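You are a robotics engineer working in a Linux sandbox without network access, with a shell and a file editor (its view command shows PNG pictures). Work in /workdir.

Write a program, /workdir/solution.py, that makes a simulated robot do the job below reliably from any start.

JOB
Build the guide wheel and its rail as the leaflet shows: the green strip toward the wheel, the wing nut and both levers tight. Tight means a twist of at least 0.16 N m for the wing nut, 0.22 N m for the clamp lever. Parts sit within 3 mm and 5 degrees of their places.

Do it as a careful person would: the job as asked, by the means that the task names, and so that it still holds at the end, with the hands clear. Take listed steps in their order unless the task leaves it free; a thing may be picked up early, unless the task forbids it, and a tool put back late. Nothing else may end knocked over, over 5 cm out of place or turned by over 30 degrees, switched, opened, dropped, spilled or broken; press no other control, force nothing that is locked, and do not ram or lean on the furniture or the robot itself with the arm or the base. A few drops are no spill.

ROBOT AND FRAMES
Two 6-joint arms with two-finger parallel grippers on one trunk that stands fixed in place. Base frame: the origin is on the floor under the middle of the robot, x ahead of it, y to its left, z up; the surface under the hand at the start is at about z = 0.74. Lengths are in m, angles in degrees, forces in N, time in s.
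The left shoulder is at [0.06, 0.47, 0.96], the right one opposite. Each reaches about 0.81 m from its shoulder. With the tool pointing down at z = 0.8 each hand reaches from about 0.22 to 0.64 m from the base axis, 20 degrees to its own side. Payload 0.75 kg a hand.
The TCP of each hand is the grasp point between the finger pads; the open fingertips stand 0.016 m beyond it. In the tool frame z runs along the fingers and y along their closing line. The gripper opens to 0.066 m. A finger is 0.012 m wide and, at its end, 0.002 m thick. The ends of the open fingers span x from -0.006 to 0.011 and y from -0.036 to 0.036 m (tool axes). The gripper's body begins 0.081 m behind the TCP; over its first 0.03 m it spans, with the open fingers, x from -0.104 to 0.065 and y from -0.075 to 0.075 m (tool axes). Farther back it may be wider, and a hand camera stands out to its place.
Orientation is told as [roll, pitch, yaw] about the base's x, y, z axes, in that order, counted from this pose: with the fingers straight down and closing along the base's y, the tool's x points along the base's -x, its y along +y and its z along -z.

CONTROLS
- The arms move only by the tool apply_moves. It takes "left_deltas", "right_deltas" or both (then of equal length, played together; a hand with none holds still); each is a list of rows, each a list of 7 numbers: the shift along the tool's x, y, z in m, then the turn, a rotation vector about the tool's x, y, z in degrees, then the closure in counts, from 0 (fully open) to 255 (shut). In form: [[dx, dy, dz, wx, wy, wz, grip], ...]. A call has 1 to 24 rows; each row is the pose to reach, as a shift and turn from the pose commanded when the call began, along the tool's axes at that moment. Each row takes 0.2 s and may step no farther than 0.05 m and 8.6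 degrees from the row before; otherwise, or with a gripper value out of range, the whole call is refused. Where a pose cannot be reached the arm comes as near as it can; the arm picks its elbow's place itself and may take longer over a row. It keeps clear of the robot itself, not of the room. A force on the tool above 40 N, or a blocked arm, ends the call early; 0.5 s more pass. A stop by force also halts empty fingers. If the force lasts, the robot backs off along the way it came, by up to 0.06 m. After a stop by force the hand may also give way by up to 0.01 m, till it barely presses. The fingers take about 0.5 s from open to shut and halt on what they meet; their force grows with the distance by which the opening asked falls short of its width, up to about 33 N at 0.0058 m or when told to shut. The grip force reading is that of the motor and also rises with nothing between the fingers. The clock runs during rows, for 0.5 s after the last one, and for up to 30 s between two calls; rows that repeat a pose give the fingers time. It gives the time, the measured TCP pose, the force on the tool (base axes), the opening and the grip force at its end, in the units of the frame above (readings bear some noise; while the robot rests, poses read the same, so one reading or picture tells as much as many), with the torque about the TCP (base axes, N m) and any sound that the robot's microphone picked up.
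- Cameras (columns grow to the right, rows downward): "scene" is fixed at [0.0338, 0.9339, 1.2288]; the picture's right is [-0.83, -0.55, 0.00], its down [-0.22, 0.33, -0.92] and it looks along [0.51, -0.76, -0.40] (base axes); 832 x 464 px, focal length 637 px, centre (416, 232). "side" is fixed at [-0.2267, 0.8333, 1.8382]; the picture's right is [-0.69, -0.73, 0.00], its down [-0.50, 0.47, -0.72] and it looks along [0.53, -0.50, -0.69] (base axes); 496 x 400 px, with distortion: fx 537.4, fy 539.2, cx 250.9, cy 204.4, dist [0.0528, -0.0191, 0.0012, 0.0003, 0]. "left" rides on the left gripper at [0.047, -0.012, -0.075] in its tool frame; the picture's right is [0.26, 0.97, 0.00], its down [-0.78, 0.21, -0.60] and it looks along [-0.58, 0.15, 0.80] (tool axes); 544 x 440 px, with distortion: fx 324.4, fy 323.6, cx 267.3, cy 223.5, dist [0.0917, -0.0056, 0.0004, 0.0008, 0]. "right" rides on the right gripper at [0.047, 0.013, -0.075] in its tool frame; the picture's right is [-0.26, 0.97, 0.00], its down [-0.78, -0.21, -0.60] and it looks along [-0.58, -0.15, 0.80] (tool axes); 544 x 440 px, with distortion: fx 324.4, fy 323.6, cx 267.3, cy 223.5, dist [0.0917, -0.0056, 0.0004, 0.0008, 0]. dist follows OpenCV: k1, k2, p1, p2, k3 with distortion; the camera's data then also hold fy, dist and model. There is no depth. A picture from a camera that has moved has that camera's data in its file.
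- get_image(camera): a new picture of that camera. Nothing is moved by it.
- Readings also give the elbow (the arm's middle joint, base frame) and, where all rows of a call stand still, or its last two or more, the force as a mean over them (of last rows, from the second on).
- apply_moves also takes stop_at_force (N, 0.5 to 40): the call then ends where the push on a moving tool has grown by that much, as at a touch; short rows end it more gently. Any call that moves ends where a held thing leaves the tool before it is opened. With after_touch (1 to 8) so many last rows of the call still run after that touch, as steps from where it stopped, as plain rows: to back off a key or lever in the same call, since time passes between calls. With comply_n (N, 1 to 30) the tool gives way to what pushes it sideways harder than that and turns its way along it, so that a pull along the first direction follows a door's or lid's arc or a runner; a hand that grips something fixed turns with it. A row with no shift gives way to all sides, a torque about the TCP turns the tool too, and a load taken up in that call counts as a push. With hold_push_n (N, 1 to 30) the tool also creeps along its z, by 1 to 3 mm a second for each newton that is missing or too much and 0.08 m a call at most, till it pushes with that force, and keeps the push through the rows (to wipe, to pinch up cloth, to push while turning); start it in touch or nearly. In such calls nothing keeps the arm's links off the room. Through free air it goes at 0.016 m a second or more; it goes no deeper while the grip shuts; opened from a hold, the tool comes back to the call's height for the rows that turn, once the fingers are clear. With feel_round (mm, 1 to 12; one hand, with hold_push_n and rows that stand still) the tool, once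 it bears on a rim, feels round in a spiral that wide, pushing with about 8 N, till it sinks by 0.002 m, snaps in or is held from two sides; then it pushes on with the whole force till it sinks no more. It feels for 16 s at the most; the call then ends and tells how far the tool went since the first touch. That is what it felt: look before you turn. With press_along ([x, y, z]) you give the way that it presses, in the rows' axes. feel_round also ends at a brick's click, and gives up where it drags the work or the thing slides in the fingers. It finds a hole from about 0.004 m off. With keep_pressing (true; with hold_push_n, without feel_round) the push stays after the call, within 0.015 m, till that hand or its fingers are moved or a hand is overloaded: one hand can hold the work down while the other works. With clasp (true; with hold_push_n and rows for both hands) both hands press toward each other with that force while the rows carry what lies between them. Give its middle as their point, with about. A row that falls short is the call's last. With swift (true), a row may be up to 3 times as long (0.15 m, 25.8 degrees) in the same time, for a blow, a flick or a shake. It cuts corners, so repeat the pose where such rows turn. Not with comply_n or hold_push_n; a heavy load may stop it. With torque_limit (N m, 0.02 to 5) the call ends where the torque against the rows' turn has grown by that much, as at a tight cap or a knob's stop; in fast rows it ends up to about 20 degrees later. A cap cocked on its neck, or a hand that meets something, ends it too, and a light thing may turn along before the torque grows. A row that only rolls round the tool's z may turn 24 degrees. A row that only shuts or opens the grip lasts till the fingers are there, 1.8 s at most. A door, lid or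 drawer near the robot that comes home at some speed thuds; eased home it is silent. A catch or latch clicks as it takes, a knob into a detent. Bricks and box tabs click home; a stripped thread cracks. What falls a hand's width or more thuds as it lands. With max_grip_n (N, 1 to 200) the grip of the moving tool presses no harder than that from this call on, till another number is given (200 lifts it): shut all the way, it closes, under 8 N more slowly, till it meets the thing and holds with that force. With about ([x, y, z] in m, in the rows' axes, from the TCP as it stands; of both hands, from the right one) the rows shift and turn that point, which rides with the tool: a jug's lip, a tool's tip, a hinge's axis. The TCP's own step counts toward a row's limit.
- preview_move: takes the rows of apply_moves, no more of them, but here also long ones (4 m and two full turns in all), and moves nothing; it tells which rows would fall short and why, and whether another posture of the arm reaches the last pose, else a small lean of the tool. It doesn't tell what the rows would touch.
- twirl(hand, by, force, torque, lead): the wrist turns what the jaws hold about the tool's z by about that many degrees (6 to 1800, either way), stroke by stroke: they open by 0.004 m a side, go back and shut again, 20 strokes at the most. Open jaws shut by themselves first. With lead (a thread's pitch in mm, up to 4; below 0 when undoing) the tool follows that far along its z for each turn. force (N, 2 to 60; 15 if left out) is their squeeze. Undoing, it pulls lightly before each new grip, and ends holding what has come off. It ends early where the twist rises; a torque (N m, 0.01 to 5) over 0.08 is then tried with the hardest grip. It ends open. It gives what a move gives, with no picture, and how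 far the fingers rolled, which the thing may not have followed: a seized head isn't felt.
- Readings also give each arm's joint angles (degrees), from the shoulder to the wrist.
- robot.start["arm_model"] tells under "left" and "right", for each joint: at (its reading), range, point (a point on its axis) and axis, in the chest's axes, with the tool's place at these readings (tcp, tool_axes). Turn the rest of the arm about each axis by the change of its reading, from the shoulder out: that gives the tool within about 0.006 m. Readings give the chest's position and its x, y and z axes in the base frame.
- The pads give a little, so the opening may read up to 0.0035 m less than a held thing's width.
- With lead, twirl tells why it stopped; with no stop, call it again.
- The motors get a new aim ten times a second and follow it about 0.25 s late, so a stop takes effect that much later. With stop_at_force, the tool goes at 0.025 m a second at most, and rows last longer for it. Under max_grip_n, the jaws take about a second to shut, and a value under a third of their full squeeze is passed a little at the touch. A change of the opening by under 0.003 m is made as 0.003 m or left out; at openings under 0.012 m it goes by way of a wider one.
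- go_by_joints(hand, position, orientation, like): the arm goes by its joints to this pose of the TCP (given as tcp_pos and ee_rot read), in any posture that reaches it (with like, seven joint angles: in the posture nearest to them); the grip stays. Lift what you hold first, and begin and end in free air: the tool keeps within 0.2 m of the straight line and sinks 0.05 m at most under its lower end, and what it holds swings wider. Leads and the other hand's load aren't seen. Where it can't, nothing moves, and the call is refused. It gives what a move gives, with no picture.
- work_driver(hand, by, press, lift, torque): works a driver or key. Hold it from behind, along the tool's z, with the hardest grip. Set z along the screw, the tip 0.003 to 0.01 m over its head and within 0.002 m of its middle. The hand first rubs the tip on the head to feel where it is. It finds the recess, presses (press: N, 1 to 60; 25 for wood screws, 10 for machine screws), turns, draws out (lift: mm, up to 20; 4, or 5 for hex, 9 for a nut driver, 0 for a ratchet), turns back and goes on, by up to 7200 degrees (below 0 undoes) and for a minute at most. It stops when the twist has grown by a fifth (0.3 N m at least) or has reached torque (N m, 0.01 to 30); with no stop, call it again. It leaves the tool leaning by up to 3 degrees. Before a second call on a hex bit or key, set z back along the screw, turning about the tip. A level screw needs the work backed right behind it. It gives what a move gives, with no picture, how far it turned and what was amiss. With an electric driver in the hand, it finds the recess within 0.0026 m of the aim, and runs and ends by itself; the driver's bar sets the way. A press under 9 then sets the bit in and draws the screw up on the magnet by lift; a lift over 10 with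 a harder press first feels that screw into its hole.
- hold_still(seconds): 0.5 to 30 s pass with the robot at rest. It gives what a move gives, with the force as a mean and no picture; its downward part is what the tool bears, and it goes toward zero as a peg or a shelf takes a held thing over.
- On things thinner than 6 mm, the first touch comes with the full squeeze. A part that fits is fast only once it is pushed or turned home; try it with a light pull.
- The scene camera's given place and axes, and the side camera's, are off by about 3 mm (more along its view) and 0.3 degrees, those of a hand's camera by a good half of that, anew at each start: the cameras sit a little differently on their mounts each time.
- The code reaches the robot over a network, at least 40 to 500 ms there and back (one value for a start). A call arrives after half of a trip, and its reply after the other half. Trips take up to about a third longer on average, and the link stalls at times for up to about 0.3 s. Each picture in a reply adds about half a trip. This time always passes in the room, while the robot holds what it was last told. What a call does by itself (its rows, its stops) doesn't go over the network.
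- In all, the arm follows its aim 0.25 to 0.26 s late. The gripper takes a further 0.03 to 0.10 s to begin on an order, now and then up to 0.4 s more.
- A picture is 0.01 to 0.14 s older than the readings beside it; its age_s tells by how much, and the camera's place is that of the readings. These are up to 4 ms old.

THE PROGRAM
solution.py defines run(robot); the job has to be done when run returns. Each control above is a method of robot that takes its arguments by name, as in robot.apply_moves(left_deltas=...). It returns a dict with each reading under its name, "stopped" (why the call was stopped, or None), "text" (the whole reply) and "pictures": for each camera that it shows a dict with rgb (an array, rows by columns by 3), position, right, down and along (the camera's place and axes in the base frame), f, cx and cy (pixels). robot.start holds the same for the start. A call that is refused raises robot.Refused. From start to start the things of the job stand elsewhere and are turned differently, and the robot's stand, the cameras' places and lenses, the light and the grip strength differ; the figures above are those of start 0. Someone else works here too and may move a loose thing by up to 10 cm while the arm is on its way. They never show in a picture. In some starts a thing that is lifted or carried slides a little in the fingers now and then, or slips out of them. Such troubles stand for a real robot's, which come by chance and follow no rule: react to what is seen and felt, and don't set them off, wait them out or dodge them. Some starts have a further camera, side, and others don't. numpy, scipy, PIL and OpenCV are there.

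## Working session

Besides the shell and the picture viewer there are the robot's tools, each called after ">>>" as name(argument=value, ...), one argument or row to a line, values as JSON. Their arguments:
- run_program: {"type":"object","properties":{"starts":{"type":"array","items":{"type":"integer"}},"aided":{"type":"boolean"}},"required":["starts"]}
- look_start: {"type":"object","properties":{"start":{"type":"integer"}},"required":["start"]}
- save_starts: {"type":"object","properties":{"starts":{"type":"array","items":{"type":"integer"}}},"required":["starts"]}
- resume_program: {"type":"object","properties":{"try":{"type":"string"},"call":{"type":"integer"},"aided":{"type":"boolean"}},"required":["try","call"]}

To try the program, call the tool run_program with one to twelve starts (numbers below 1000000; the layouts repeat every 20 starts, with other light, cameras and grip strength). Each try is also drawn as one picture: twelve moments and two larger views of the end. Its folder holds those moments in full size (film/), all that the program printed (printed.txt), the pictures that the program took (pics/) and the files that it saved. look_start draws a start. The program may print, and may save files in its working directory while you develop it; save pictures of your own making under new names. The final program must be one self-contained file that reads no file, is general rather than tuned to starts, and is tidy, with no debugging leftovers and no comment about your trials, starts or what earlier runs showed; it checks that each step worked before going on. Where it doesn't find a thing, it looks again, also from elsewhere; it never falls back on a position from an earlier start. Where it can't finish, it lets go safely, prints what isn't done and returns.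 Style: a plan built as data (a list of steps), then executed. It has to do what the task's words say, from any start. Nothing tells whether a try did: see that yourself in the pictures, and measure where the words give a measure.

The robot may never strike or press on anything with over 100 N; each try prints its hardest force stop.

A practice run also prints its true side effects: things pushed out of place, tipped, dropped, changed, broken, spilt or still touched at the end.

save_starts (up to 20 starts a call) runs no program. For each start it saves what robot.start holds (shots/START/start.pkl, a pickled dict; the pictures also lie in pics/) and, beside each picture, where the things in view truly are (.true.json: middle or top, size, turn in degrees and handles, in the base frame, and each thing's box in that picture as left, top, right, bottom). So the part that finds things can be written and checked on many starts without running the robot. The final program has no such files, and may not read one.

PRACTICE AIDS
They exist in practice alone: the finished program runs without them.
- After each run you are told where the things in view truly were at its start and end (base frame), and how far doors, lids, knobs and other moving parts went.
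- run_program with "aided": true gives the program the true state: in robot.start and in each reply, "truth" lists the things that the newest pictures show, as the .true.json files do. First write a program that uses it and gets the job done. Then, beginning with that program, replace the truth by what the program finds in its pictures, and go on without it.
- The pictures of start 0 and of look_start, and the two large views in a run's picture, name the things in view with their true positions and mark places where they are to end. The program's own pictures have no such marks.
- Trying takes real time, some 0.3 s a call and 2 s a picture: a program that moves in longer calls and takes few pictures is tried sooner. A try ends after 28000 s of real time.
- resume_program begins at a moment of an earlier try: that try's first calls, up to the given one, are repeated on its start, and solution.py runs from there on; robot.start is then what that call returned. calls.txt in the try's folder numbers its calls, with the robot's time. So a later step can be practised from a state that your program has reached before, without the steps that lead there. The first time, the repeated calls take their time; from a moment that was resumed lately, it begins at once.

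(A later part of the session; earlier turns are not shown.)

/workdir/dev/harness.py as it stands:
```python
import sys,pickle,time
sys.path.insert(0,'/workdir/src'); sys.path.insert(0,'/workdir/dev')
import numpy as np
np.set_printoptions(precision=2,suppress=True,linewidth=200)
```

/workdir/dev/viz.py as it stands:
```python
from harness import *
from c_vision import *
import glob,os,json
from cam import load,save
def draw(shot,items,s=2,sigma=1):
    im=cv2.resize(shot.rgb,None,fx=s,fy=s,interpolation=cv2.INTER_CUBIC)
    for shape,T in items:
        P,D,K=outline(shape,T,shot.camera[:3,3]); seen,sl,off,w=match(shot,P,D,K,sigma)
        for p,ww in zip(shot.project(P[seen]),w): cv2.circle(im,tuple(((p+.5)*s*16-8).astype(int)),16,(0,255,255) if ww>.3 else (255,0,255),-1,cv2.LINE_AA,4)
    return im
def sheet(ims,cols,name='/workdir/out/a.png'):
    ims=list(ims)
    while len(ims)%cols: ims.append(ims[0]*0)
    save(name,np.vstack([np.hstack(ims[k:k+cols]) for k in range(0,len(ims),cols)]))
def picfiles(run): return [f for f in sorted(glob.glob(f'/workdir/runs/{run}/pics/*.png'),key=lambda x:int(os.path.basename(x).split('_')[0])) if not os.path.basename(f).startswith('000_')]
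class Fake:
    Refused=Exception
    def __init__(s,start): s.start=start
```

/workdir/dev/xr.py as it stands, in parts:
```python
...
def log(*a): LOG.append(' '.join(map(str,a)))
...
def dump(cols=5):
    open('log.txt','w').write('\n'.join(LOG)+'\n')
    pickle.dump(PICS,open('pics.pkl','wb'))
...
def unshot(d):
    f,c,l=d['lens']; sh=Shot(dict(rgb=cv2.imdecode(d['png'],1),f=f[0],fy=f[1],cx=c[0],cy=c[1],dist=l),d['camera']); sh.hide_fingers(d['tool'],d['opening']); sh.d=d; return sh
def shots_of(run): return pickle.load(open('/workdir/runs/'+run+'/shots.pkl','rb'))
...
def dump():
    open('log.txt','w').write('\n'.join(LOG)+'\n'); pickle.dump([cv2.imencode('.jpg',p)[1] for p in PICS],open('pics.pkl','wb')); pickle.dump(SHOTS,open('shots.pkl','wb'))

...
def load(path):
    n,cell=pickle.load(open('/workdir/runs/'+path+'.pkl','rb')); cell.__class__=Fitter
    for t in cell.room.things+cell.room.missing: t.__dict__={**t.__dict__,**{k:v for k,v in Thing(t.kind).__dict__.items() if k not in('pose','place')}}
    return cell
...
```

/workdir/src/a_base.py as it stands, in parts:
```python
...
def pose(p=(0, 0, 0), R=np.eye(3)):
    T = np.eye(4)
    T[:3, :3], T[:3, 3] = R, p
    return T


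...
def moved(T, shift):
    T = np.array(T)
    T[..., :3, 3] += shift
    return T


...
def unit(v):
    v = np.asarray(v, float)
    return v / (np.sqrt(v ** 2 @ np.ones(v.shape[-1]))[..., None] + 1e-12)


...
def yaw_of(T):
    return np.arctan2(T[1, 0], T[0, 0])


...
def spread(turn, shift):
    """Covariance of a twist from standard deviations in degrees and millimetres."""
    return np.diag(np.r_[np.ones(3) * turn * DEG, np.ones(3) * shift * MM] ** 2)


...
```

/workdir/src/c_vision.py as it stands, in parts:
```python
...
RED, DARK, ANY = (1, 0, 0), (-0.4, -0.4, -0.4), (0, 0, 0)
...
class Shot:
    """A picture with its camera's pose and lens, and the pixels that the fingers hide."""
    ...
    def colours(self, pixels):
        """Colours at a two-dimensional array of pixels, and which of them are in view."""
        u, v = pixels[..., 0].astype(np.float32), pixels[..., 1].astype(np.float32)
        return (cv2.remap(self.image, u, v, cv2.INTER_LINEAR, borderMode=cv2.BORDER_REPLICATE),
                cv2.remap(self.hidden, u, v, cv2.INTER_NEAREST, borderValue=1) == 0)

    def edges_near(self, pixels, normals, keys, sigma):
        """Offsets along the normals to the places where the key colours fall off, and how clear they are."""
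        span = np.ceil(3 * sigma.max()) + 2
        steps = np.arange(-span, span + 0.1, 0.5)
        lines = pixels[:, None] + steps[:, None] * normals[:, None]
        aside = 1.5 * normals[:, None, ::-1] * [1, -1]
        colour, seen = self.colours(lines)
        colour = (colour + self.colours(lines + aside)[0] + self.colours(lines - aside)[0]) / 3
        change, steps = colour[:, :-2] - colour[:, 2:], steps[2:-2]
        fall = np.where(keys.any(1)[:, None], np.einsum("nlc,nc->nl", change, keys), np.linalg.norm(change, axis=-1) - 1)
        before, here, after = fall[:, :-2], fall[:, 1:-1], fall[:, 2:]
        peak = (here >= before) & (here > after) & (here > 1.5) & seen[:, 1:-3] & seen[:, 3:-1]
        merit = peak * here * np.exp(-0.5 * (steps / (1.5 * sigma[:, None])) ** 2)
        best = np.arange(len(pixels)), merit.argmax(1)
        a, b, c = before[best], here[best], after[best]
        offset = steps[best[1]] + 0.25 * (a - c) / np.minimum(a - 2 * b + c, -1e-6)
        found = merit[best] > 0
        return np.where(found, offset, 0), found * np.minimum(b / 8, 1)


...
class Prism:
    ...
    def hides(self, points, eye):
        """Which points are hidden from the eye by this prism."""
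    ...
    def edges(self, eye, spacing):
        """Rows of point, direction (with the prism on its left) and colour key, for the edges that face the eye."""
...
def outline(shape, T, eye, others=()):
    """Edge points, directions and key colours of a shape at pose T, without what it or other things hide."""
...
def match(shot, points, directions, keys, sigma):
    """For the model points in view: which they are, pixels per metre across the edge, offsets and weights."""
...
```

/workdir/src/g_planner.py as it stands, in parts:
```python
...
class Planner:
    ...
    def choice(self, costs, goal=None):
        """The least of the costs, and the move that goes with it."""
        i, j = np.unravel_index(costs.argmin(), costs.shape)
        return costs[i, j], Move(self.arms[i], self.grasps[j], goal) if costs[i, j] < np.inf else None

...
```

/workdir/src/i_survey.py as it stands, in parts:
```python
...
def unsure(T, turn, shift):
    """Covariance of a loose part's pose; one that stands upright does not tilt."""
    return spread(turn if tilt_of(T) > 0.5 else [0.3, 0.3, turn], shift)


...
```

View /workdir/out/a.png

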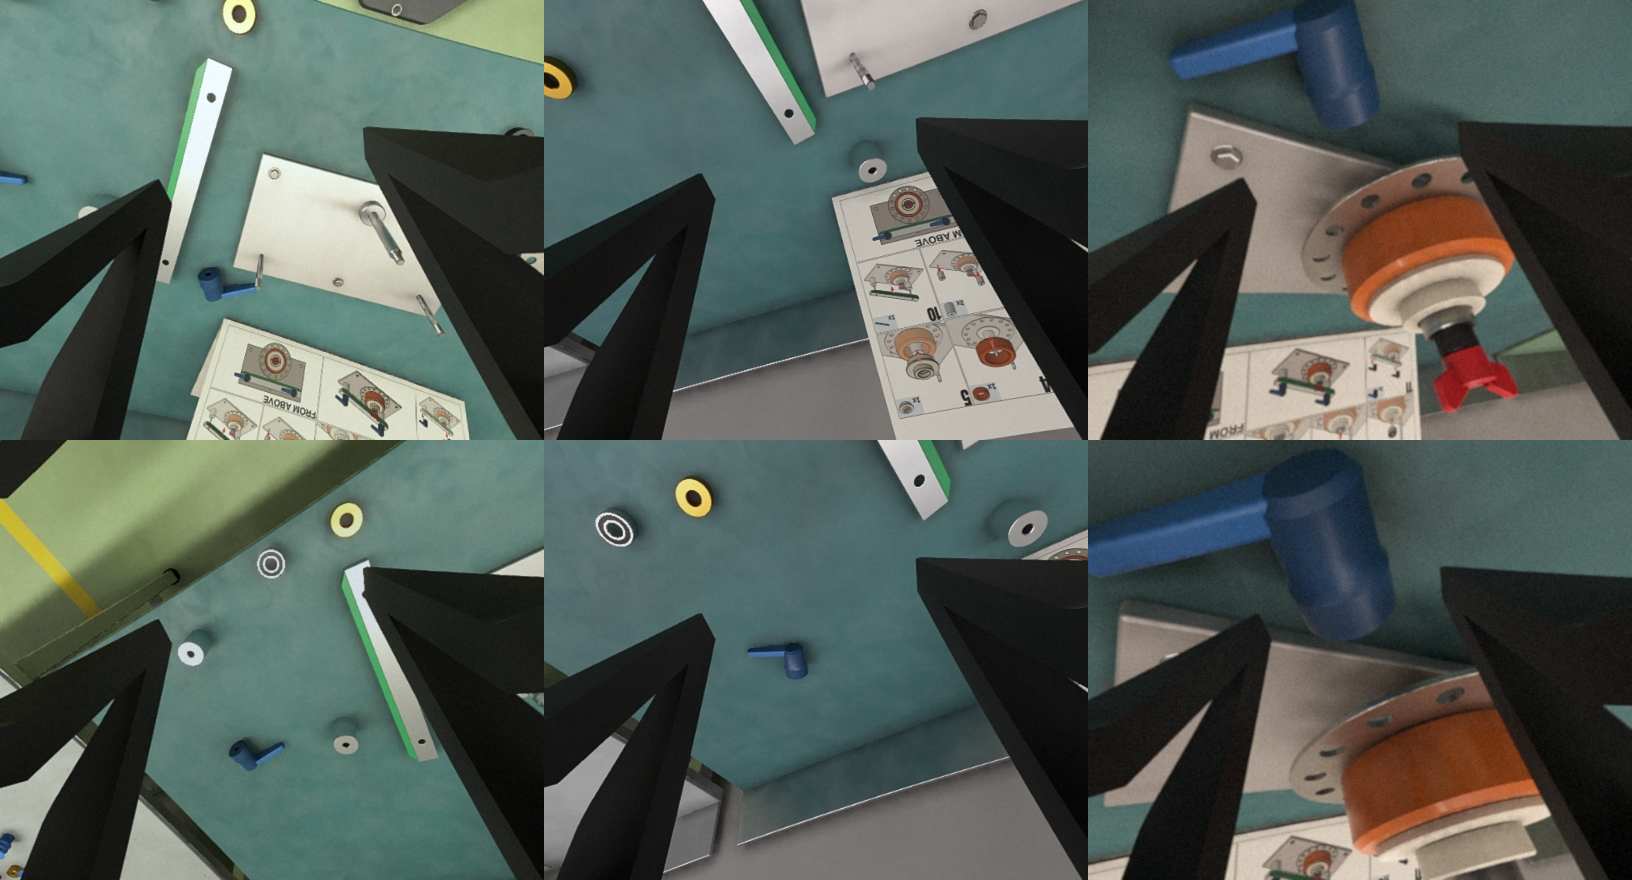

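```bash
cd /workdir; sed -n 1,135p src/j_handling.py
```

```text
from i_survey import *  # DEV


# ---------------------------------------------------------------- taking, laying and threading parts

STRIDE = 12 * MM
PRESS = 8 * MM
HOME = 2.5 * MM
MIDDLE = np.zeros(3)
# The strip in front of the plate, which both hands reach.
FRONT = [Prism(rectangle(-200, -70, -260, 260), 0, 1)]
TRIES = np.array([[0, 0, 0], [0, 0, 0], [1, 1, 0], [-1, -1, 0], [1, -1, 0], [-1, 1, 0], [0, 0, 0]]) * 1.3 * MM
SLIDES = [pose(PAD + UP * out * MM, ry(swing * DEG)) @ pose(-PAD) for out in (0, 5) for swing in (0, -9, 9, -18, 18)]
SWINGS = [pose(PAD, ry(way * swing * DEG)) @ pose(-PAD) for swing in range(27, 120, 9) for way in (1, -1)]


class Handler(Surveyor):
    """Takes parts up, lays them down and threads them on posts."""

    def check_lying(self, arm, thing):
        """Makes sure of a loose part's pose from close by."""
        fit = self.fit(self.look(arm), thing, thing.pose, unsure(thing.pose, 4.5, [4, 4, 1.5]), 10)
        if fit.score < 0.3:
            raise Trouble(f"the {thing.kind} is not where it was")
        thing.pose = fit.pose

    def check_hold(self, arm):
        """Makes sure of how a part sits in the fingers, in which it may have slid."""
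        shot, thing = self.look(arm), arm.thing
        if not arm.holding:
            raise Trouble(f"the {thing.kind} has slipped out")
        axes = carried(put(arm.tool @ arm.held, MIDDLE) - put(arm.tool, PAD)) @ np.kron(np.eye(2), arm.tool[:3, :3])
        doubt = axes @ spread([1.5, 3, 1.5], [2, 0.7, 2]) @ axes.T
        fits = [self.fit(shot, thing, arm.tool @ slide @ arm.held, doubt, 6) for slide in SLIDES]
        if max(fit.score for fit in fits) < 0.33:
            turns = [pose(PAD, rot(arm.tool[2, :3] * turn * DEG)) @ pose(-PAD) for turn in range(-21, 22, 6)]
            fits += [self.fit(shot, thing, arm.tool @ slide @ arm.held, doubt, 6) for slide in SWINGS + turns]
        fit = max(fits, key=lambda fit: fit.support * (1.12 if fit is fits[0] else 1))
        self.note_fit("hold", shot, arm.thing, arm.tool @ arm.held, fit, fits)  # DEV
        if fit.score < 0.28:
            raise Trouble(f"the {thing.kind} is not seen well in the fingers")
        arm.held = inv(arm.tool) @ fit.pose
        slide = arm.held @ arm.grasp.hold
        allowed = (16 if arm.grasp.family else 28) * DEG
        if np.linalg.norm(rotvec(slide[:3, :3])) > allowed or np.linalg.norm(put(slide, PAD) - PAD) > 9 * MM:
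            raise Trouble(f"the {thing.kind} has slid too far in the fingers")

    def check_post(self, arm, thing, place, heights):
        """Looks for a part on its post near some heights over its seat, and returns how far it is from being seated."""
        shot = self.look(arm)
        turns = np.arange(0, {"nut": 180, "lever": 360}.get(thing.kind, 1), 30) * DEG
        guesses = [pose(self.room.over(place.post, place.seat + height), rz(yaw_of(thing.pose) + turn))
                   for height in heights for turn in turns]
        doubt = spread([3, 3, 20], [3, 3, 3]) if thing.kind == "tyre" else spread([0.3, 0.3, 20], [1, 1, 3])
        fits = [self.fit(shot, thing, guess, doubt, 8) for guess in guesses]
        fit = max(fits, key=lambda fit: fit.support)
        self.note_fit("post", shot, thing, guesses[0], fit, fits)  # DEV
        if fit.score < 0.26:
            raise Trouble(f"the {thing.kind} is not seen on its post")
        off = fit.pose[:3, 3] - self.room.over(place.post, place.seat)
        if thing.kind == "tyre":
            thing.pose = fit.pose
            return max(abs(off[2]) + 0.035 * tilt_of(fit.pose), 0.8 * np.hypot(*off[:2]))
        thing.pose = pose(self.room.over(place.post, place.seat + off[2]), rz(yaw_of(fit.pose)))
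        return abs(off[2])

    def come_to(self, arm, thing, grasp):
        """Sets the open fingers round a part."""
        self.check_lying(arm, thing)
        arm.grasp = grasp
        arm.jaws(grasp.opening)
        arm.creep(approach(thing.pose @ grasp.hold)[1], PAD, 15 * MM)
        self.check_lying(arm, thing)
        tool = thing.pose @ grasp.hold
        arm.creep(raised(tool, 7 * MM), PAD)
        if not arm.settle(tool, PAD, 2.7 * MM):
            raise Trouble(f"the fingers do not get round the {thing.kind}")

    def shut(self, arm, thing):
        arm.jaws(0)
        if not -4.5 * MM < arm.opening - arm.grasp.width < 3.5 * MM:
            raise Trouble(f"the fingers do not hold the {thing.kind} as they should")
        arm.thing, arm.held = thing, inv(arm.tool) @ thing.pose
        arm.held[1, 3] -= put(arm.held @ arm.grasp.hold, PAD)[1]

    def lift(self, arm):
        """Lifts a held part straight up till it is clear of the bench and of any post that it is on."""
        T = arm.tool @ arm.held
        to_tips = put(self.room.plate, list(POSTS.values())) - T[:3, 3]
        rise = max([self.room.plate[2, 3] + LIFT - put(T, arm.thing.skin)[:, 2].min(),
                    *(z + HOVER for x, y, z in to_tips if np.hypot(x, y) < 0.01)])
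        if rise > 3 * MM:
            arm.slide(raised(arm.tool, rise), 8 * MM)

    def take(self, thing, move):
        arm, grasp = move.arm, move.grasp
        for T in [thing.pose] if move.goal is None else [move.goal, thing.pose]:
            self.glance(arm, put(T @ inv(thing.pose), thing.middle))
        self.in_work, self.bound_for, self.room.fresh = thing, None, False
        self.call_up(arm, approach(thing.pose @ grasp.hold)[0])
        self.come_to(arm, thing, grasp)
        self.shut(arm, thing)
        arm.load = WEIGHTS.get(thing.kind, 0)
        self.lift(arm)
        self.check_hold(arm)

    def release(self, arm):
        """Eases off, lets go and backs away."""
        arm.load, tool = 0, arm.tool
        arm.relax()
        if arm.thing:
            arm.thing.pose = tool @ arm.held
        arm.jaws(arm.grasp.loose)
        arm.thing = arm.grasp = None
        arm.play(through([tool, *approach(tool)[1::-1]], 10 * MM))
        arm.jaws(JAW)

    def has_room(self, arm, tool):
        return self.room.clearance(hand_skin(arm.side, arm.opening), tool, Solids(self.room.contents(arm.thing)), 0) > -4 * MM

    def lay(self, arm, goal):
        thing, self.bound_for = arm.thing, None
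        self.carry(arm, raised(goal, LIFT) @ arm.grasp.hold)
        with contextlib.suppress(Trouble):
            self.check_hold(arm)
        tool = goal @ inv(arm.held)
        if follow(arm, approach(tool)) == np.inf or not self.has_room(arm, tool):
            tool = goal @ arm.grasp.hold
        lowest = min(put(tool @ arm.held, thing.skin)[:, 2].min(), put(tool, FINGER_SKIN)[:, 2].min() - 2 * MM)
        tool = raised(tool, self.room.plate[2, 3] - lowest)
        arm.creep(raised(tool, 8 * MM), PAD, 8 * MM)
        arm.slide(raised(tool, -1 * MM), 3 * MM)
        self.release(arm)
        thing.pose = moved(goal, (thing.middle - put(goal @ inv(thing.pose), thing.middle)) * [1, 1, 0])
        self.check_lying(arm, thing)
```

```bash
cd /workdir; python3 - <<'E'
import glob,re,collections,numpy as np
D=collections.defaultdict(list)
for f in sorted(glob.glob('runs/04[57]*/log.txt')):
    for l in open(f):
        m=re.match(r'\s+see \d+ s(\d+) (\w+) (\w+) ([\d.]+)/(\d+)',l)
        if m: D[m[2],m[3]].append((float(m[4]),f.split('/')[1][-2:]))
for k in sorted(D):
    v=sorted(D[k]); print(*k,len(v),'med %.2f'%v[len(v)//2][0],' '.join('%.2f(%s)'%x for x in v[:7]))
E
```

```text
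hold bearing 41 med 0.68 0.48(20) 0.56(34) 0.57(20) 0.57(53) 0.58(27) 0.59(27) 0.60(33)
hold bush 46 med 0.75 0.59(33) 0.64(56) 0.66(53) 0.68(36) 0.69(27) 0.69(36) 0.69(39)
hold disc 43 med 0.62 0.49(39) 0.53(44) 0.55(44) 0.56(59) 0.57(22) 0.57(52) 0.58(30)
hold hub 40 med 0.60 0.48(59) 0.50(30) 0.53(22) 0.53(44) 0.53(45) 0.54(49) 0.55(20)
hold lever 171 med 0.51 0.01(33) 0.02(33) 0.09(26) 0.09(26) 0.33(41) 0.34(41) 0.35(41)
hold nut 42 med 0.49 0.36(46) 0.38(20) 0.39(34) 0.39(44) 0.41(45) 0.43(33) 0.45(26)
hold rail 106 med 0.81 0.59(20) 0.61(20) 0.62(59) 0.64(41) 0.64(59) 0.66(34) 0.70(34)
hold sleeve 102 med 0.67 0.46(34) 0.47(37) 0.49(31) 0.49(59) 0.50(31) 0.50(59) 0.51(49)
hold spacer 45 med 0.71 0.52(27) 0.53(26) 0.55(45) 0.58(27) 0.62(20) 0.62(53) 0.63(41)
hold tyre 49 med 0.64 0.47(33) 0.49(53) 0.50(45) 0.50(46) 0.53(26) 0.53(27) 0.55(52)
lying bearing 44 med 0.71 0.00(49) 0.59(27) 0.62(27) 0.63(33) 0.67(22) 0.67(30) 0.67(46)
lying bush 49 med 0.71 0.00(31) 0.00(36) 0.51(33) 0.58(53) 0.59(33) 0.60(27) 0.60(53)
lying disc 53 med 0.75 0.06(26) 0.66(44) 0.66(52) 0.67(52) 0.69(33) 0.70(59) 0.71(22)
lying hub 44 med 0.72 0.04(39) 0.56(52) 0.59(35) 0.60(49) 0.61(26) 0.62(22) 0.63(27)
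lying lever 211 med 0.52 0.02(33) 0.04(26) 0.23(53) 0.23(53) 0.24(53) 0.24(53) 0.25(53)
lying nut 45 med 0.59 0.00(46) 0.46(56) 0.47(59) 0.50(45) 0.51(22) 0.51(41) 0.52(44)
lying rail 132 med 0.84 0.01(35) 0.74(59) 0.75(20) 0.77(27) 0.77(27) 0.77(31) 0.78(27)
lying sleeve 118 med 0.60 0.41(27) 0.45(20) 0.47(33) 0.47(56) 0.48(27) 0.48(46) 0.49(45)
lying spacer 48 med 0.76 0.02(59) 0.47(27) 0.53(20) 0.53(27) 0.56(33) 0.60(53) 0.66(20)
lying tyre 54 med 0.74 0.06(56) 0.59(27) 0.59(39) 0.60(26) 0.60(56) 0.62(41) 0.62(49)
post bearing 21 med 0.48 0.17(52) 0.39(27) 0.39(33) 0.42(20) 0.43(53) 0.44(41) 0.46(26)
post bush 23 med 0.68 0.19(46) 0.63(26) 0.63(44) 0.63(53) 0.63(56) 0.64(45) 0.65(33)
post disc 21 med 0.73 0.68(41) 0.68(59) 0.70(22) 0.70(33) 0.70(39) 0.70(46) 0.71(35)
post hub 20 med 0.66 0.61(52) 0.62(35) 0.65(26) 0.65(27) 0.65(30) 0.66(31) 0.66(41)
post lever 224 med 0.61 0.04(49) 0.05(49) 0.31(27) 0.36(31) 0.38(46) 0.39(27) 0.39(31)
post nut 319 med 0.46 0.37(33) 0.40(41) 0.40(41) 0.40(53) 0.41(20) 0.41(27) 0.41(27)
post sleeve 37 med 0.60 0.18(56) 0.41(27) 0.48(49) 0.49(46) 0.54(31) 0.55(22) 0.55(59)
post spacer 23 med 0.34 0.28(49) 0.28(58) 0.29(27) 0.29(37) 0.30(22) 0.30(46) 0.32(20)
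post tyre 24 med 0.72 0.05(37) 0.61(52) 0.63(27) 0.65(30) 0.66(26) 0.67(35) 0.67(44)
rail rail 38 med 0.84 0.72(27) 0.72(27) 0.73(52) 0.74(26) 0.75(37) 0.75(46) 0.75(56)
```

```bash
cd /workdir/dev; cat > v2.py <<'E'
from xr import *
S=shots_of('047_start53'); ims=[]
for i in (97,):
    d=S[i]; sh=unshot(d); T=[T for k,T,p in d['things'] if k=='lever']; T=min(T,key=lambda T:np.linalg.norm(T[:2,3]-[.364,-.095]))
    f=Fit(sh,SHAPES['lever'],T,unsure(T,4.5,[4,4,1.5]),10); print(f.score)
    P,D,K=outline(SHAPES['lever'],f.pose,sh.camera[:3,3]); seen,sl,off,w=match(sh,P,D,K,.8); print(np.c_[off,w][::4].T)
    im=draw(sh,[(SHAPES['lever'],f.pose)],2)[:440,:700]
    k=cv2.resize(np.clip((sh.image@np.array(BLUE,np.float32))*3+100,0,255).astype(np.uint8),None,fx=2,fy=2)[:440,:700]
    cv2.imwrite('/workdir/out/a.png',np.hstack([np.clip(im*1.6,0,255),np.dstack([k]*3)])[...,::-1])
E
python3 v2.py
```

```text
0.23248154728413936
[[ 0.58  0.28  0.4   2.42  0.65  0.1   1.66  0.21  0.42 -2.76  0.46 -0.71 -0.82  0.34 -1.42  0.09  0.71  0.14  0.    0.    0.    0.    0.    1.63 -0.74 -0.54  0.64  0.82  0.   -0.63 -1.13 -0.6
  -1.03 -0.54 -0.49  0.64 -0.3  -0.51  0.28 -0.62 -0.48 -0.58 -0.38  0.81  0.69]
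 [ 0.17  0.34  0.23  0.    0.17  0.26  0.01  0.51  0.28  0.    0.2   0.2   0.18  0.57  0.03  0.51  0.15  0.51 -0.   -0.    0.   -0.   -0.    0.02  0.09  0.15  0.22  0.15  0.44  0.15  0.06  0.2
   0.09  0.31  0.33  0.19  0.42  0.24  0.58  0.23  0.31  0.19  0.42  0.2   0.2 ]][ WARN:0@1.596] global loadsave.cpp:1063 imwrite_ Unsupported depth image for selected encoder is fallbacked to CV_8U.
```

View /workdir/out/a.png

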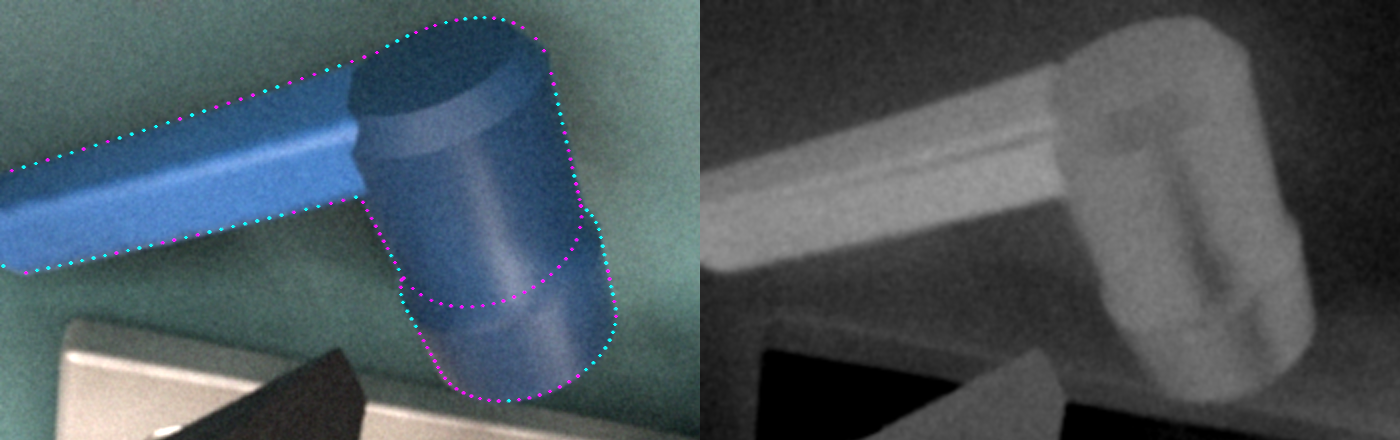

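```bash
cd /workdir/dev; cat > mkbench.py <<'E'
"collect lying/hold/post cases with true poses from logged runs"
from xr import *
import re,random
random.seed(1); out=[]
for run in sorted(os.path.basename(p) for p in glob.glob('/workdir/runs/04[57]_*')):
    S=shots_of(run); seen={}
    for l in open(f'/workdir/runs/{run}/log.txt'):
        m=re.match(r'\s+see \d+ s(\d+) (\w+) (\w+) ([\d.]+)/(\d+).* at \[(.*?)\] yaw (-?\d+)',l)
        if m and m[3]!='rail': seen.setdefault((m[2],m[3]),[]).append((float(m[4]),int(m[1]),np.array(m[6].split(),float)/1e3,int(m[7])))
    for (who,kind),v in seen.items():
        v=[x for x in v if x[0]>.2]
        if not v: continue
        for sc,i,p,yaw in [min(v,key=lambda x:x[0])]+([random.choice(v)] if kind=='lever' else []):
            d=S[i]
            if who=='hold' and d['held'] is None: continue
            cands=[T for k,T,_ in d['things'] if k==kind]
            if who=='hold': T=d['tool']@d['held']
            elif who=='lying': T=min(cands,key=lambda T:np.linalg.norm(T[:3,3]-p))
            else: T=pose(p,rz(yaw*DEG))
            T=pose(p,rz(yaw*DEG-yaw_of(T))@T[:3,:3])
            me=min(range(len(d['things'])),key=lambda j:np.linalg.norm(d['things'][j][1][:3,3]-p)+(d['things'][j][0]!=kind))
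            if who!='lying' : me=next((j for j,t in enumerate(d['things']) if t[0]==kind and not t[2] and np.linalg.norm(t[1][:3,3]-p)<.01),me if d['things'][me][0]==kind else -1)
            out.append(dict(run=run,i=i,who=who,kind=kind,T=T,d=d,others=[(k,U) for j,(k,U,_) in enumerate(d['things']) if j!=me],sc=sc))
print(len(out)); pickle.dump(out,open('/workdir/out/bench.pkl','wb'))
E
python3 mkbench.py; ls -la ../out/bench.pkl
cat > bench.py <<'E'
from xr import *
import collections,c_vision
B=pickle.load(open('/workdir/out/bench.pkl','rb'))
def evaluate(sel=lambda b:True,false=True):
    R=collections.defaultdict(lambda:([],[])); rng=np.random.default_rng(0)
    for b in filter(sel,B):
        sh=unshot(b['d']); oth=[(FIXTURES,b['d']['plate'])]+[(SHAPES[k],U) for k,U in b['others']]; T=b['T']; shape=SHAPES[b['kind']]
        doubt=unsure(T,4.5,[4,4,1.5]) if b['who']=='lying' else spread(2,2) if b['who']=='hold' else spread([.3,.3,20],[1,1,3])
        f=Fit(sh,shape,T,doubt,3,oth); R[b['who'],b['kind']][0].append((f.score,b['run'][-2:]))
        for k in range(2*false):
            a=rng.uniform(0,7); s=np.r_[np.cos(a),np.sin(a),0]*rng.uniform(.008,.02) if b['who']!='post' else UP*rng.uniform(.008,.03)
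            g=Fit(sh,shape,moved(T,s),doubt,8,oth)
            if np.linalg.norm(g.pose[:3,3]-f.pose[:3,3])>.003: R[b['who'],b['kind']][1].append(g.score)
    for k in sorted(R):
        t,f=sorted(R[k][0]),sorted(R[k][1])+[0]*(not false); print('%-5s %-7s'%k,'med %.2f min'%t[len(t)//2][0],*['%.2f(%s)'%x for x in t[:3]],'| false med %.2f max'%np.median(f),*['%.2f'%x for x in f[-3:]])
if __name__=='__main__':
    t=time.time(); evaluate(); print(time.time()-t)
E
python3 bench.py
```

```text
602
-rw-r--r-- 1 agent agent 192311754 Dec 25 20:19 ../out/bench.pkl
hold  bearing med 0.67 min 0.49(20) 0.57(34) 0.57(27) | false med 0.07 max 0.11 0.12 0.12
hold  bush    med 0.72 min 0.56(33) 0.66(53) 0.67(56) | false med 0.05 max 0.10 0.10 0.10
hold  disc    med 0.60 min 0.53(39) 0.54(44) 0.56(52) | false med 0.09 max 0.23 0.27 0.39
hold  hub     med 0.57 min 0.35(30) 0.48(59) 0.48(44) | false med 0.05 max 0.09 0.10 0.10
hold  lever   med 0.42 min 0.13(31) 0.19(59) 0.19(59) | false med 0.07 max 0.27 0.27 0.33
hold  nut     med 0.46 min 0.38(20) 0.41(34) 0.41(44) | false med 0.06 max 0.15 0.16 0.16
hold  sleeve  med 0.59 min 0.44(33) 0.48(37) 0.50(59) | false med 0.06 max 0.13 0.13 0.21
hold  spacer  med 0.67 min 0.47(27) 0.60(45) 0.60(26) | false med 0.07 max 0.10 0.11 0.11
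hold  tyre    med 0.61 min 0.33(27) 0.34(46) 0.35(52) | false med 0.06 max 0.23 0.37 0.46
lying bearing med 0.71 min 0.59(27) 0.64(33) 0.67(22) | false med 0.05 max 0.12 0.13 0.13
lying bush    med 0.70 min 0.52(33) 0.59(53) 0.61(27) | false med 0.03 max 0.06 0.07 0.18
lying disc    med 0.73 min 0.66(44) 0.67(52) 0.69(59) | false med 0.08 max 0.13 0.15 0.15
lying hub     med 0.64 min 0.59(49) 0.59(35) 0.61(26) | false med 0.04 max 0.07 0.07 0.08
lying lever   med 0.45 min 0.23(53) 0.25(53) 0.34(37) | false med 0.07 max 0.23 0.25 0.27
lying nut     med 0.54 min 0.46(56) 0.46(59) 0.50(45) | false med 0.04 max 0.10 0.12 0.22
lying sleeve  med 0.52 min 0.41(27) 0.45(20) 0.48(46) | false med 0.05 max 0.10 0.12 0.15
lying spacer  med 0.75 min 0.52(27) 0.54(20) 0.57(33) | false med 0.06 max 0.11 0.12 0.15
lying tyre    med 0.67 min 0.58(56) 0.59(26) 0.60(39) | false med 0.05 max 0.14 0.21 0.27
post  bearing med 0.48 min 0.38(27) 0.39(33) 0.41(53) | false med 0.08 max 0.14 0.14 0.14
post  bush    med 0.69 min 0.62(56) 0.63(26) 0.64(44) | false med 0.10 max 0.20 0.20 0.20
post  disc    med 0.73 min 0.68(41) 0.69(59) 0.70(44) | false med 0.13 max 0.17 0.19 0.19
post  hub     med 0.67 min 0.61(52) 0.62(35) 0.64(26) | false med 0.06 max 0.15 0.17 0.19
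post  lever   med 0.57 min 0.31(27) 0.37(31) 0.43(56) | false med 0.10 max 0.31 0.31 0.40
post  nut     med 0.44 min 0.37(33) 0.41(53) 0.41(41) | false med 0.06 max 0.14 0.18 0.20
post  sleeve  med 0.59 min 0.45(46) 0.50(27) 0.51(49) | false med 0.20 max 0.26 0.27 0.32
post  spacer  med 0.35 min 0.29(46) 0.30(58) 0.31(27) | false med 0.09 max 0.15 0.16 0.20
post  tyre    med 0.71 min 0.65(52) 0.66(30) 0.66(27) | false med 0.08 max 0.14 0.24 0.28
176.63314366340637
```

```bash
cd /workdir/dev; cat > b2.py <<'E'
from bench import *
import c_vision as cv
V=sys.argv[1]
def edges_near(self, pixels, normals, keys, sigma):
    h=2 if 'W' in V else 1
    span = np.ceil(3 * sigma.max()) + 2
    steps = np.arange(-span, span + 0.1, 0.5)
    lines = pixels[:, None] + steps[:, None] * normals[:, None]
    aside = (2 if 'W' in V else 1.5) * normals[:, None, ::-1] * [1, -1]
    colour, seen = self.colours(lines)
    colour = (colour + self.colours(lines + aside)[0] + self.colours(lines - aside)[0]) / 3
    change, steps = (colour[:, :-2*h] - colour[:, 2*h:])/(1.6 if h==2 else 1), steps[h+1:-h-1]
    if 'N' in V: change=change/np.clip(colour[:,h:-h].max(-1,keepdims=True)/130,.5,1)
    fall = np.where(keys.any(1)[:, None], np.einsum("nlc,nc->nl", change, keys), np.linalg.norm(change, axis=-1) - 1)
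    before, here, after = fall[:, :-2], fall[:, 1:-1], fall[:, 2:]
    peak = (here >= before) & (here > after) & (here > 1.5) & seen[:, h:-h-2] & seen[:, h+2:-h]
    merit = peak * here * np.exp(-0.5 * (steps / (1.5 * sigma[:, None])) ** 2)
    best = np.arange(len(pixels)), merit.argmax(1)
    a, b, c = before[best], here[best], after[best]
    offset = steps[best[1]] + 0.25 * (a - c) / np.minimum(a - 2 * b + c, -1e-6)
    found = merit[best] > 0
    return np.where(found, offset, 0), found * np.minimum(b / 8, 1)
Shot.edges_near=edges_near
def outline(shape, T, eye, others=()):
    local = put(inv(T), eye)
    found = []
    for prism in shape:
        rows = prism.edges(local, 0.015 * np.linalg.norm(local))
        for other in shape:
            if other is not prism:
                P=rows[:,:3]
                if 'B' in V and prism.keys.get('sides') in (BLUE,SCARLET): P=P+.05*unit(P-local)*(rows[:,6:]!=RED).any(1)[:,None]
                rows = rows[~other.hides(P, local)]
        found.append(rows)
    rows = np.vstack(found)
    points, shown = put(T, rows[:, :3]), np.ones(len(rows), bool)
    for other_shape, place in others:
        into = inv(place)
        their_points, their_eye = put(into, points), put(into, eye)
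        for prism in other_shape:
            shown &= ~prism.hides(their_points, their_eye)
    return points[shown], rows[shown, 3:6] @ T[:3, :3].T, rows[shown, 6:]
cv.outline=outline
print(V); evaluate(lambda b:b['kind'] in sys.argv[2:])
E
(python3 b2.py B lever nut; python3 b2.py BN lever nut spacer sleeve) > /tmp/o1 & (python3 b2.py BW lever nut spacer sleeve; python3 b2.py BNW lever nut spacer sleeve) > /tmp/o2; wait; cat /tmp/o1 /tmp/o2
```

```text
B
hold  lever   med 0.56 min 0.16(31) 0.25(44) 0.25(44) | false med 0.06 max 0.22 0.32 0.36
hold  nut     med 0.59 min 0.51(20) 0.51(46) 0.53(34) | false med 0.07 max 0.17 0.17 0.26
lying lever   med 0.53 min 0.27(53) 0.28(53) 0.38(33) | false med 0.08 max 0.31 0.31 0.44
lying nut     med 0.63 min 0.53(56) 0.53(59) 0.57(22) | false med 0.06 max 0.11 0.11 0.17
post  lever   med 0.69 min 0.36(27) 0.45(31) 0.52(49) | false med 0.11 max 0.34 0.36 0.43
post  nut     med 0.48 min 0.45(53) 0.45(33) 0.46(41) | false med 0.07 max 0.15 0.15 0.21
BN
hold  lever   med 0.63 min 0.21(31) 0.27(44) 0.27(44) | false med 0.08 max 0.27 0.31 0.41
hold  nut     med 0.60 min 0.51(20) 0.53(59) 0.54(34) | false med 0.08 max 0.16 0.16 0.16
hold  sleeve  med 0.58 min 0.43(33) 0.50(59) 0.50(31) | false med 0.07 max 0.11 0.12 0.22
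hold  spacer  med 0.66 min 0.46(27) 0.56(26) 0.59(45) | false med 0.08 max 0.15 0.16 0.16
lying lever   med 0.65 min 0.45(33) 0.46(53) 0.47(53) | false med 0.11 max 0.32 0.39 0.41
lying nut     med 0.68 min 0.56(56) 0.59(59) 0.63(33) | false med 0.06 max 0.13 0.13 0.18
lying sleeve  med 0.55 min 0.37(20) 0.43(33) 0.45(27) | false med 0.07 max 0.15 0.16 0.21
lying spacer  med 0.75 min 0.53(27) 0.56(20) 0.57(33) | false med 0.08 max 0.13 0.14 0.15
post  lever   med 0.68 min 0.40(27) 0.42(31) 0.46(44) | false med 0.10 max 0.32 0.36 0.43
post  nut     med 0.48 min 0.43(58) 0.45(41) 0.45(37) | false med 0.07 max 0.17 0.18 0.36
post  sleeve  med 0.65 min 0.52(27) 0.54(46) 0.54(49) | false med 0.16 max 0.26 0.26 0.27
post  spacer  med 0.36 min 0.30(49) 0.32(31) 0.34(37) | false med 0.09 max 0.17 0.18 0.20
BW
hold  lever   med 0.58 min 0.18(31) 0.25(44) 0.25(44) | false med 0.09 max 0.30 0.33 0.41
hold  nut     med 0.58 min 0.48(59) 0.51(20) 0.54(46) | false med 0.07 max 0.13 0.14 0.14
hold  sleeve  med 0.59 min 0.45(33) 0.48(37) 0.50(59) | false med 0.07 max 0.11 0.12 0.20
hold  spacer  med 0.66 min 0.48(27) 0.57(26) 0.58(20) | false med 0.07 max 0.11 0.12 0.12
lying lever   med 0.59 min 0.34(53) 0.35(53) 0.43(33) | false med 0.09 max 0.31 0.46 0.51
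lying nut     med 0.62 min 0.52(56) 0.54(59) 0.57(45) | false med 0.06 max 0.13 0.15 0.22
lying sleeve  med 0.51 min 0.42(27) 0.44(20) 0.48(33) | false med 0.05 max 0.12 0.14 0.16
lying spacer  med 0.74 min 0.52(27) 0.54(20) 0.57(33) | false med 0.06 max 0.10 0.11 0.13
post  lever   med 0.71 min 0.37(27) 0.45(31) 0.52(44) | false med 0.10 max 0.32 0.35 0.46
post  nut     med 0.48 min 0.45(33) 0.45(52) 0.46(53) | false med 0.07 max 0.15 0.16 0.36
post  sleeve  med 0.59 min 0.45(46) 0.49(49) 0.50(27) | false med 0.16 max 0.26 0.28 0.29
post  spacer  med 0.34 min 0.26(58) 0.27(46) 0.29(49) | false med 0.08 max 0.16 0.16 0.19
BNW
hold  lever   med 0.63 min 0.22(31) 0.26(44) 0.26(44) | false med 0.09 max 0.27 0.29 0.40
hold  nut     med 0.60 min 0.48(59) 0.51(20) 0.55(49) | false med 0.08 max 0.15 0.15 0.16
hold  sleeve  med 0.60 min 0.46(33) 0.48(31) 0.49(37) | false med 0.07 max 0.12 0.13 0.21
hold  spacer  med 0.65 min 0.47(27) 0.53(26) 0.54(52) | false med 0.09 max 0.14 0.14 0.17
lying lever   med 0.67 min 0.46(33) 0.50(53) 0.51(53) | false med 0.11 max 0.29 0.40 0.44
lying nut     med 0.67 min 0.55(56) 0.56(59) 0.61(33) | false med 0.06 max 0.12 0.14 0.16
lying sleeve  med 0.53 min 0.37(20) 0.41(22) 0.42(33) | false med 0.07 max 0.17 0.19 0.21
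lying spacer  med 0.75 min 0.53(27) 0.55(44) 0.57(20) | false med 0.07 max 0.14 0.14 0.15
post  lever   med 0.69 min 0.40(27) 0.41(31) 0.42(44) | false med 0.10 max 0.35 0.37 0.39
post  nut     med 0.50 min 0.44(41) 0.44(46) 0.45(58) | false med 0.08 max 0.18 0.18 0.37
post  sleeve  med 0.63 min 0.51(27) 0.53(46) 0.55(49) | false med 0.17 max 0.25 0.26 0.27
post  spacer  med 0.34 min 0.30(49) 0.31(41) 0.32(46) | false med 0.09 max 0.15 0.18 0.19
```

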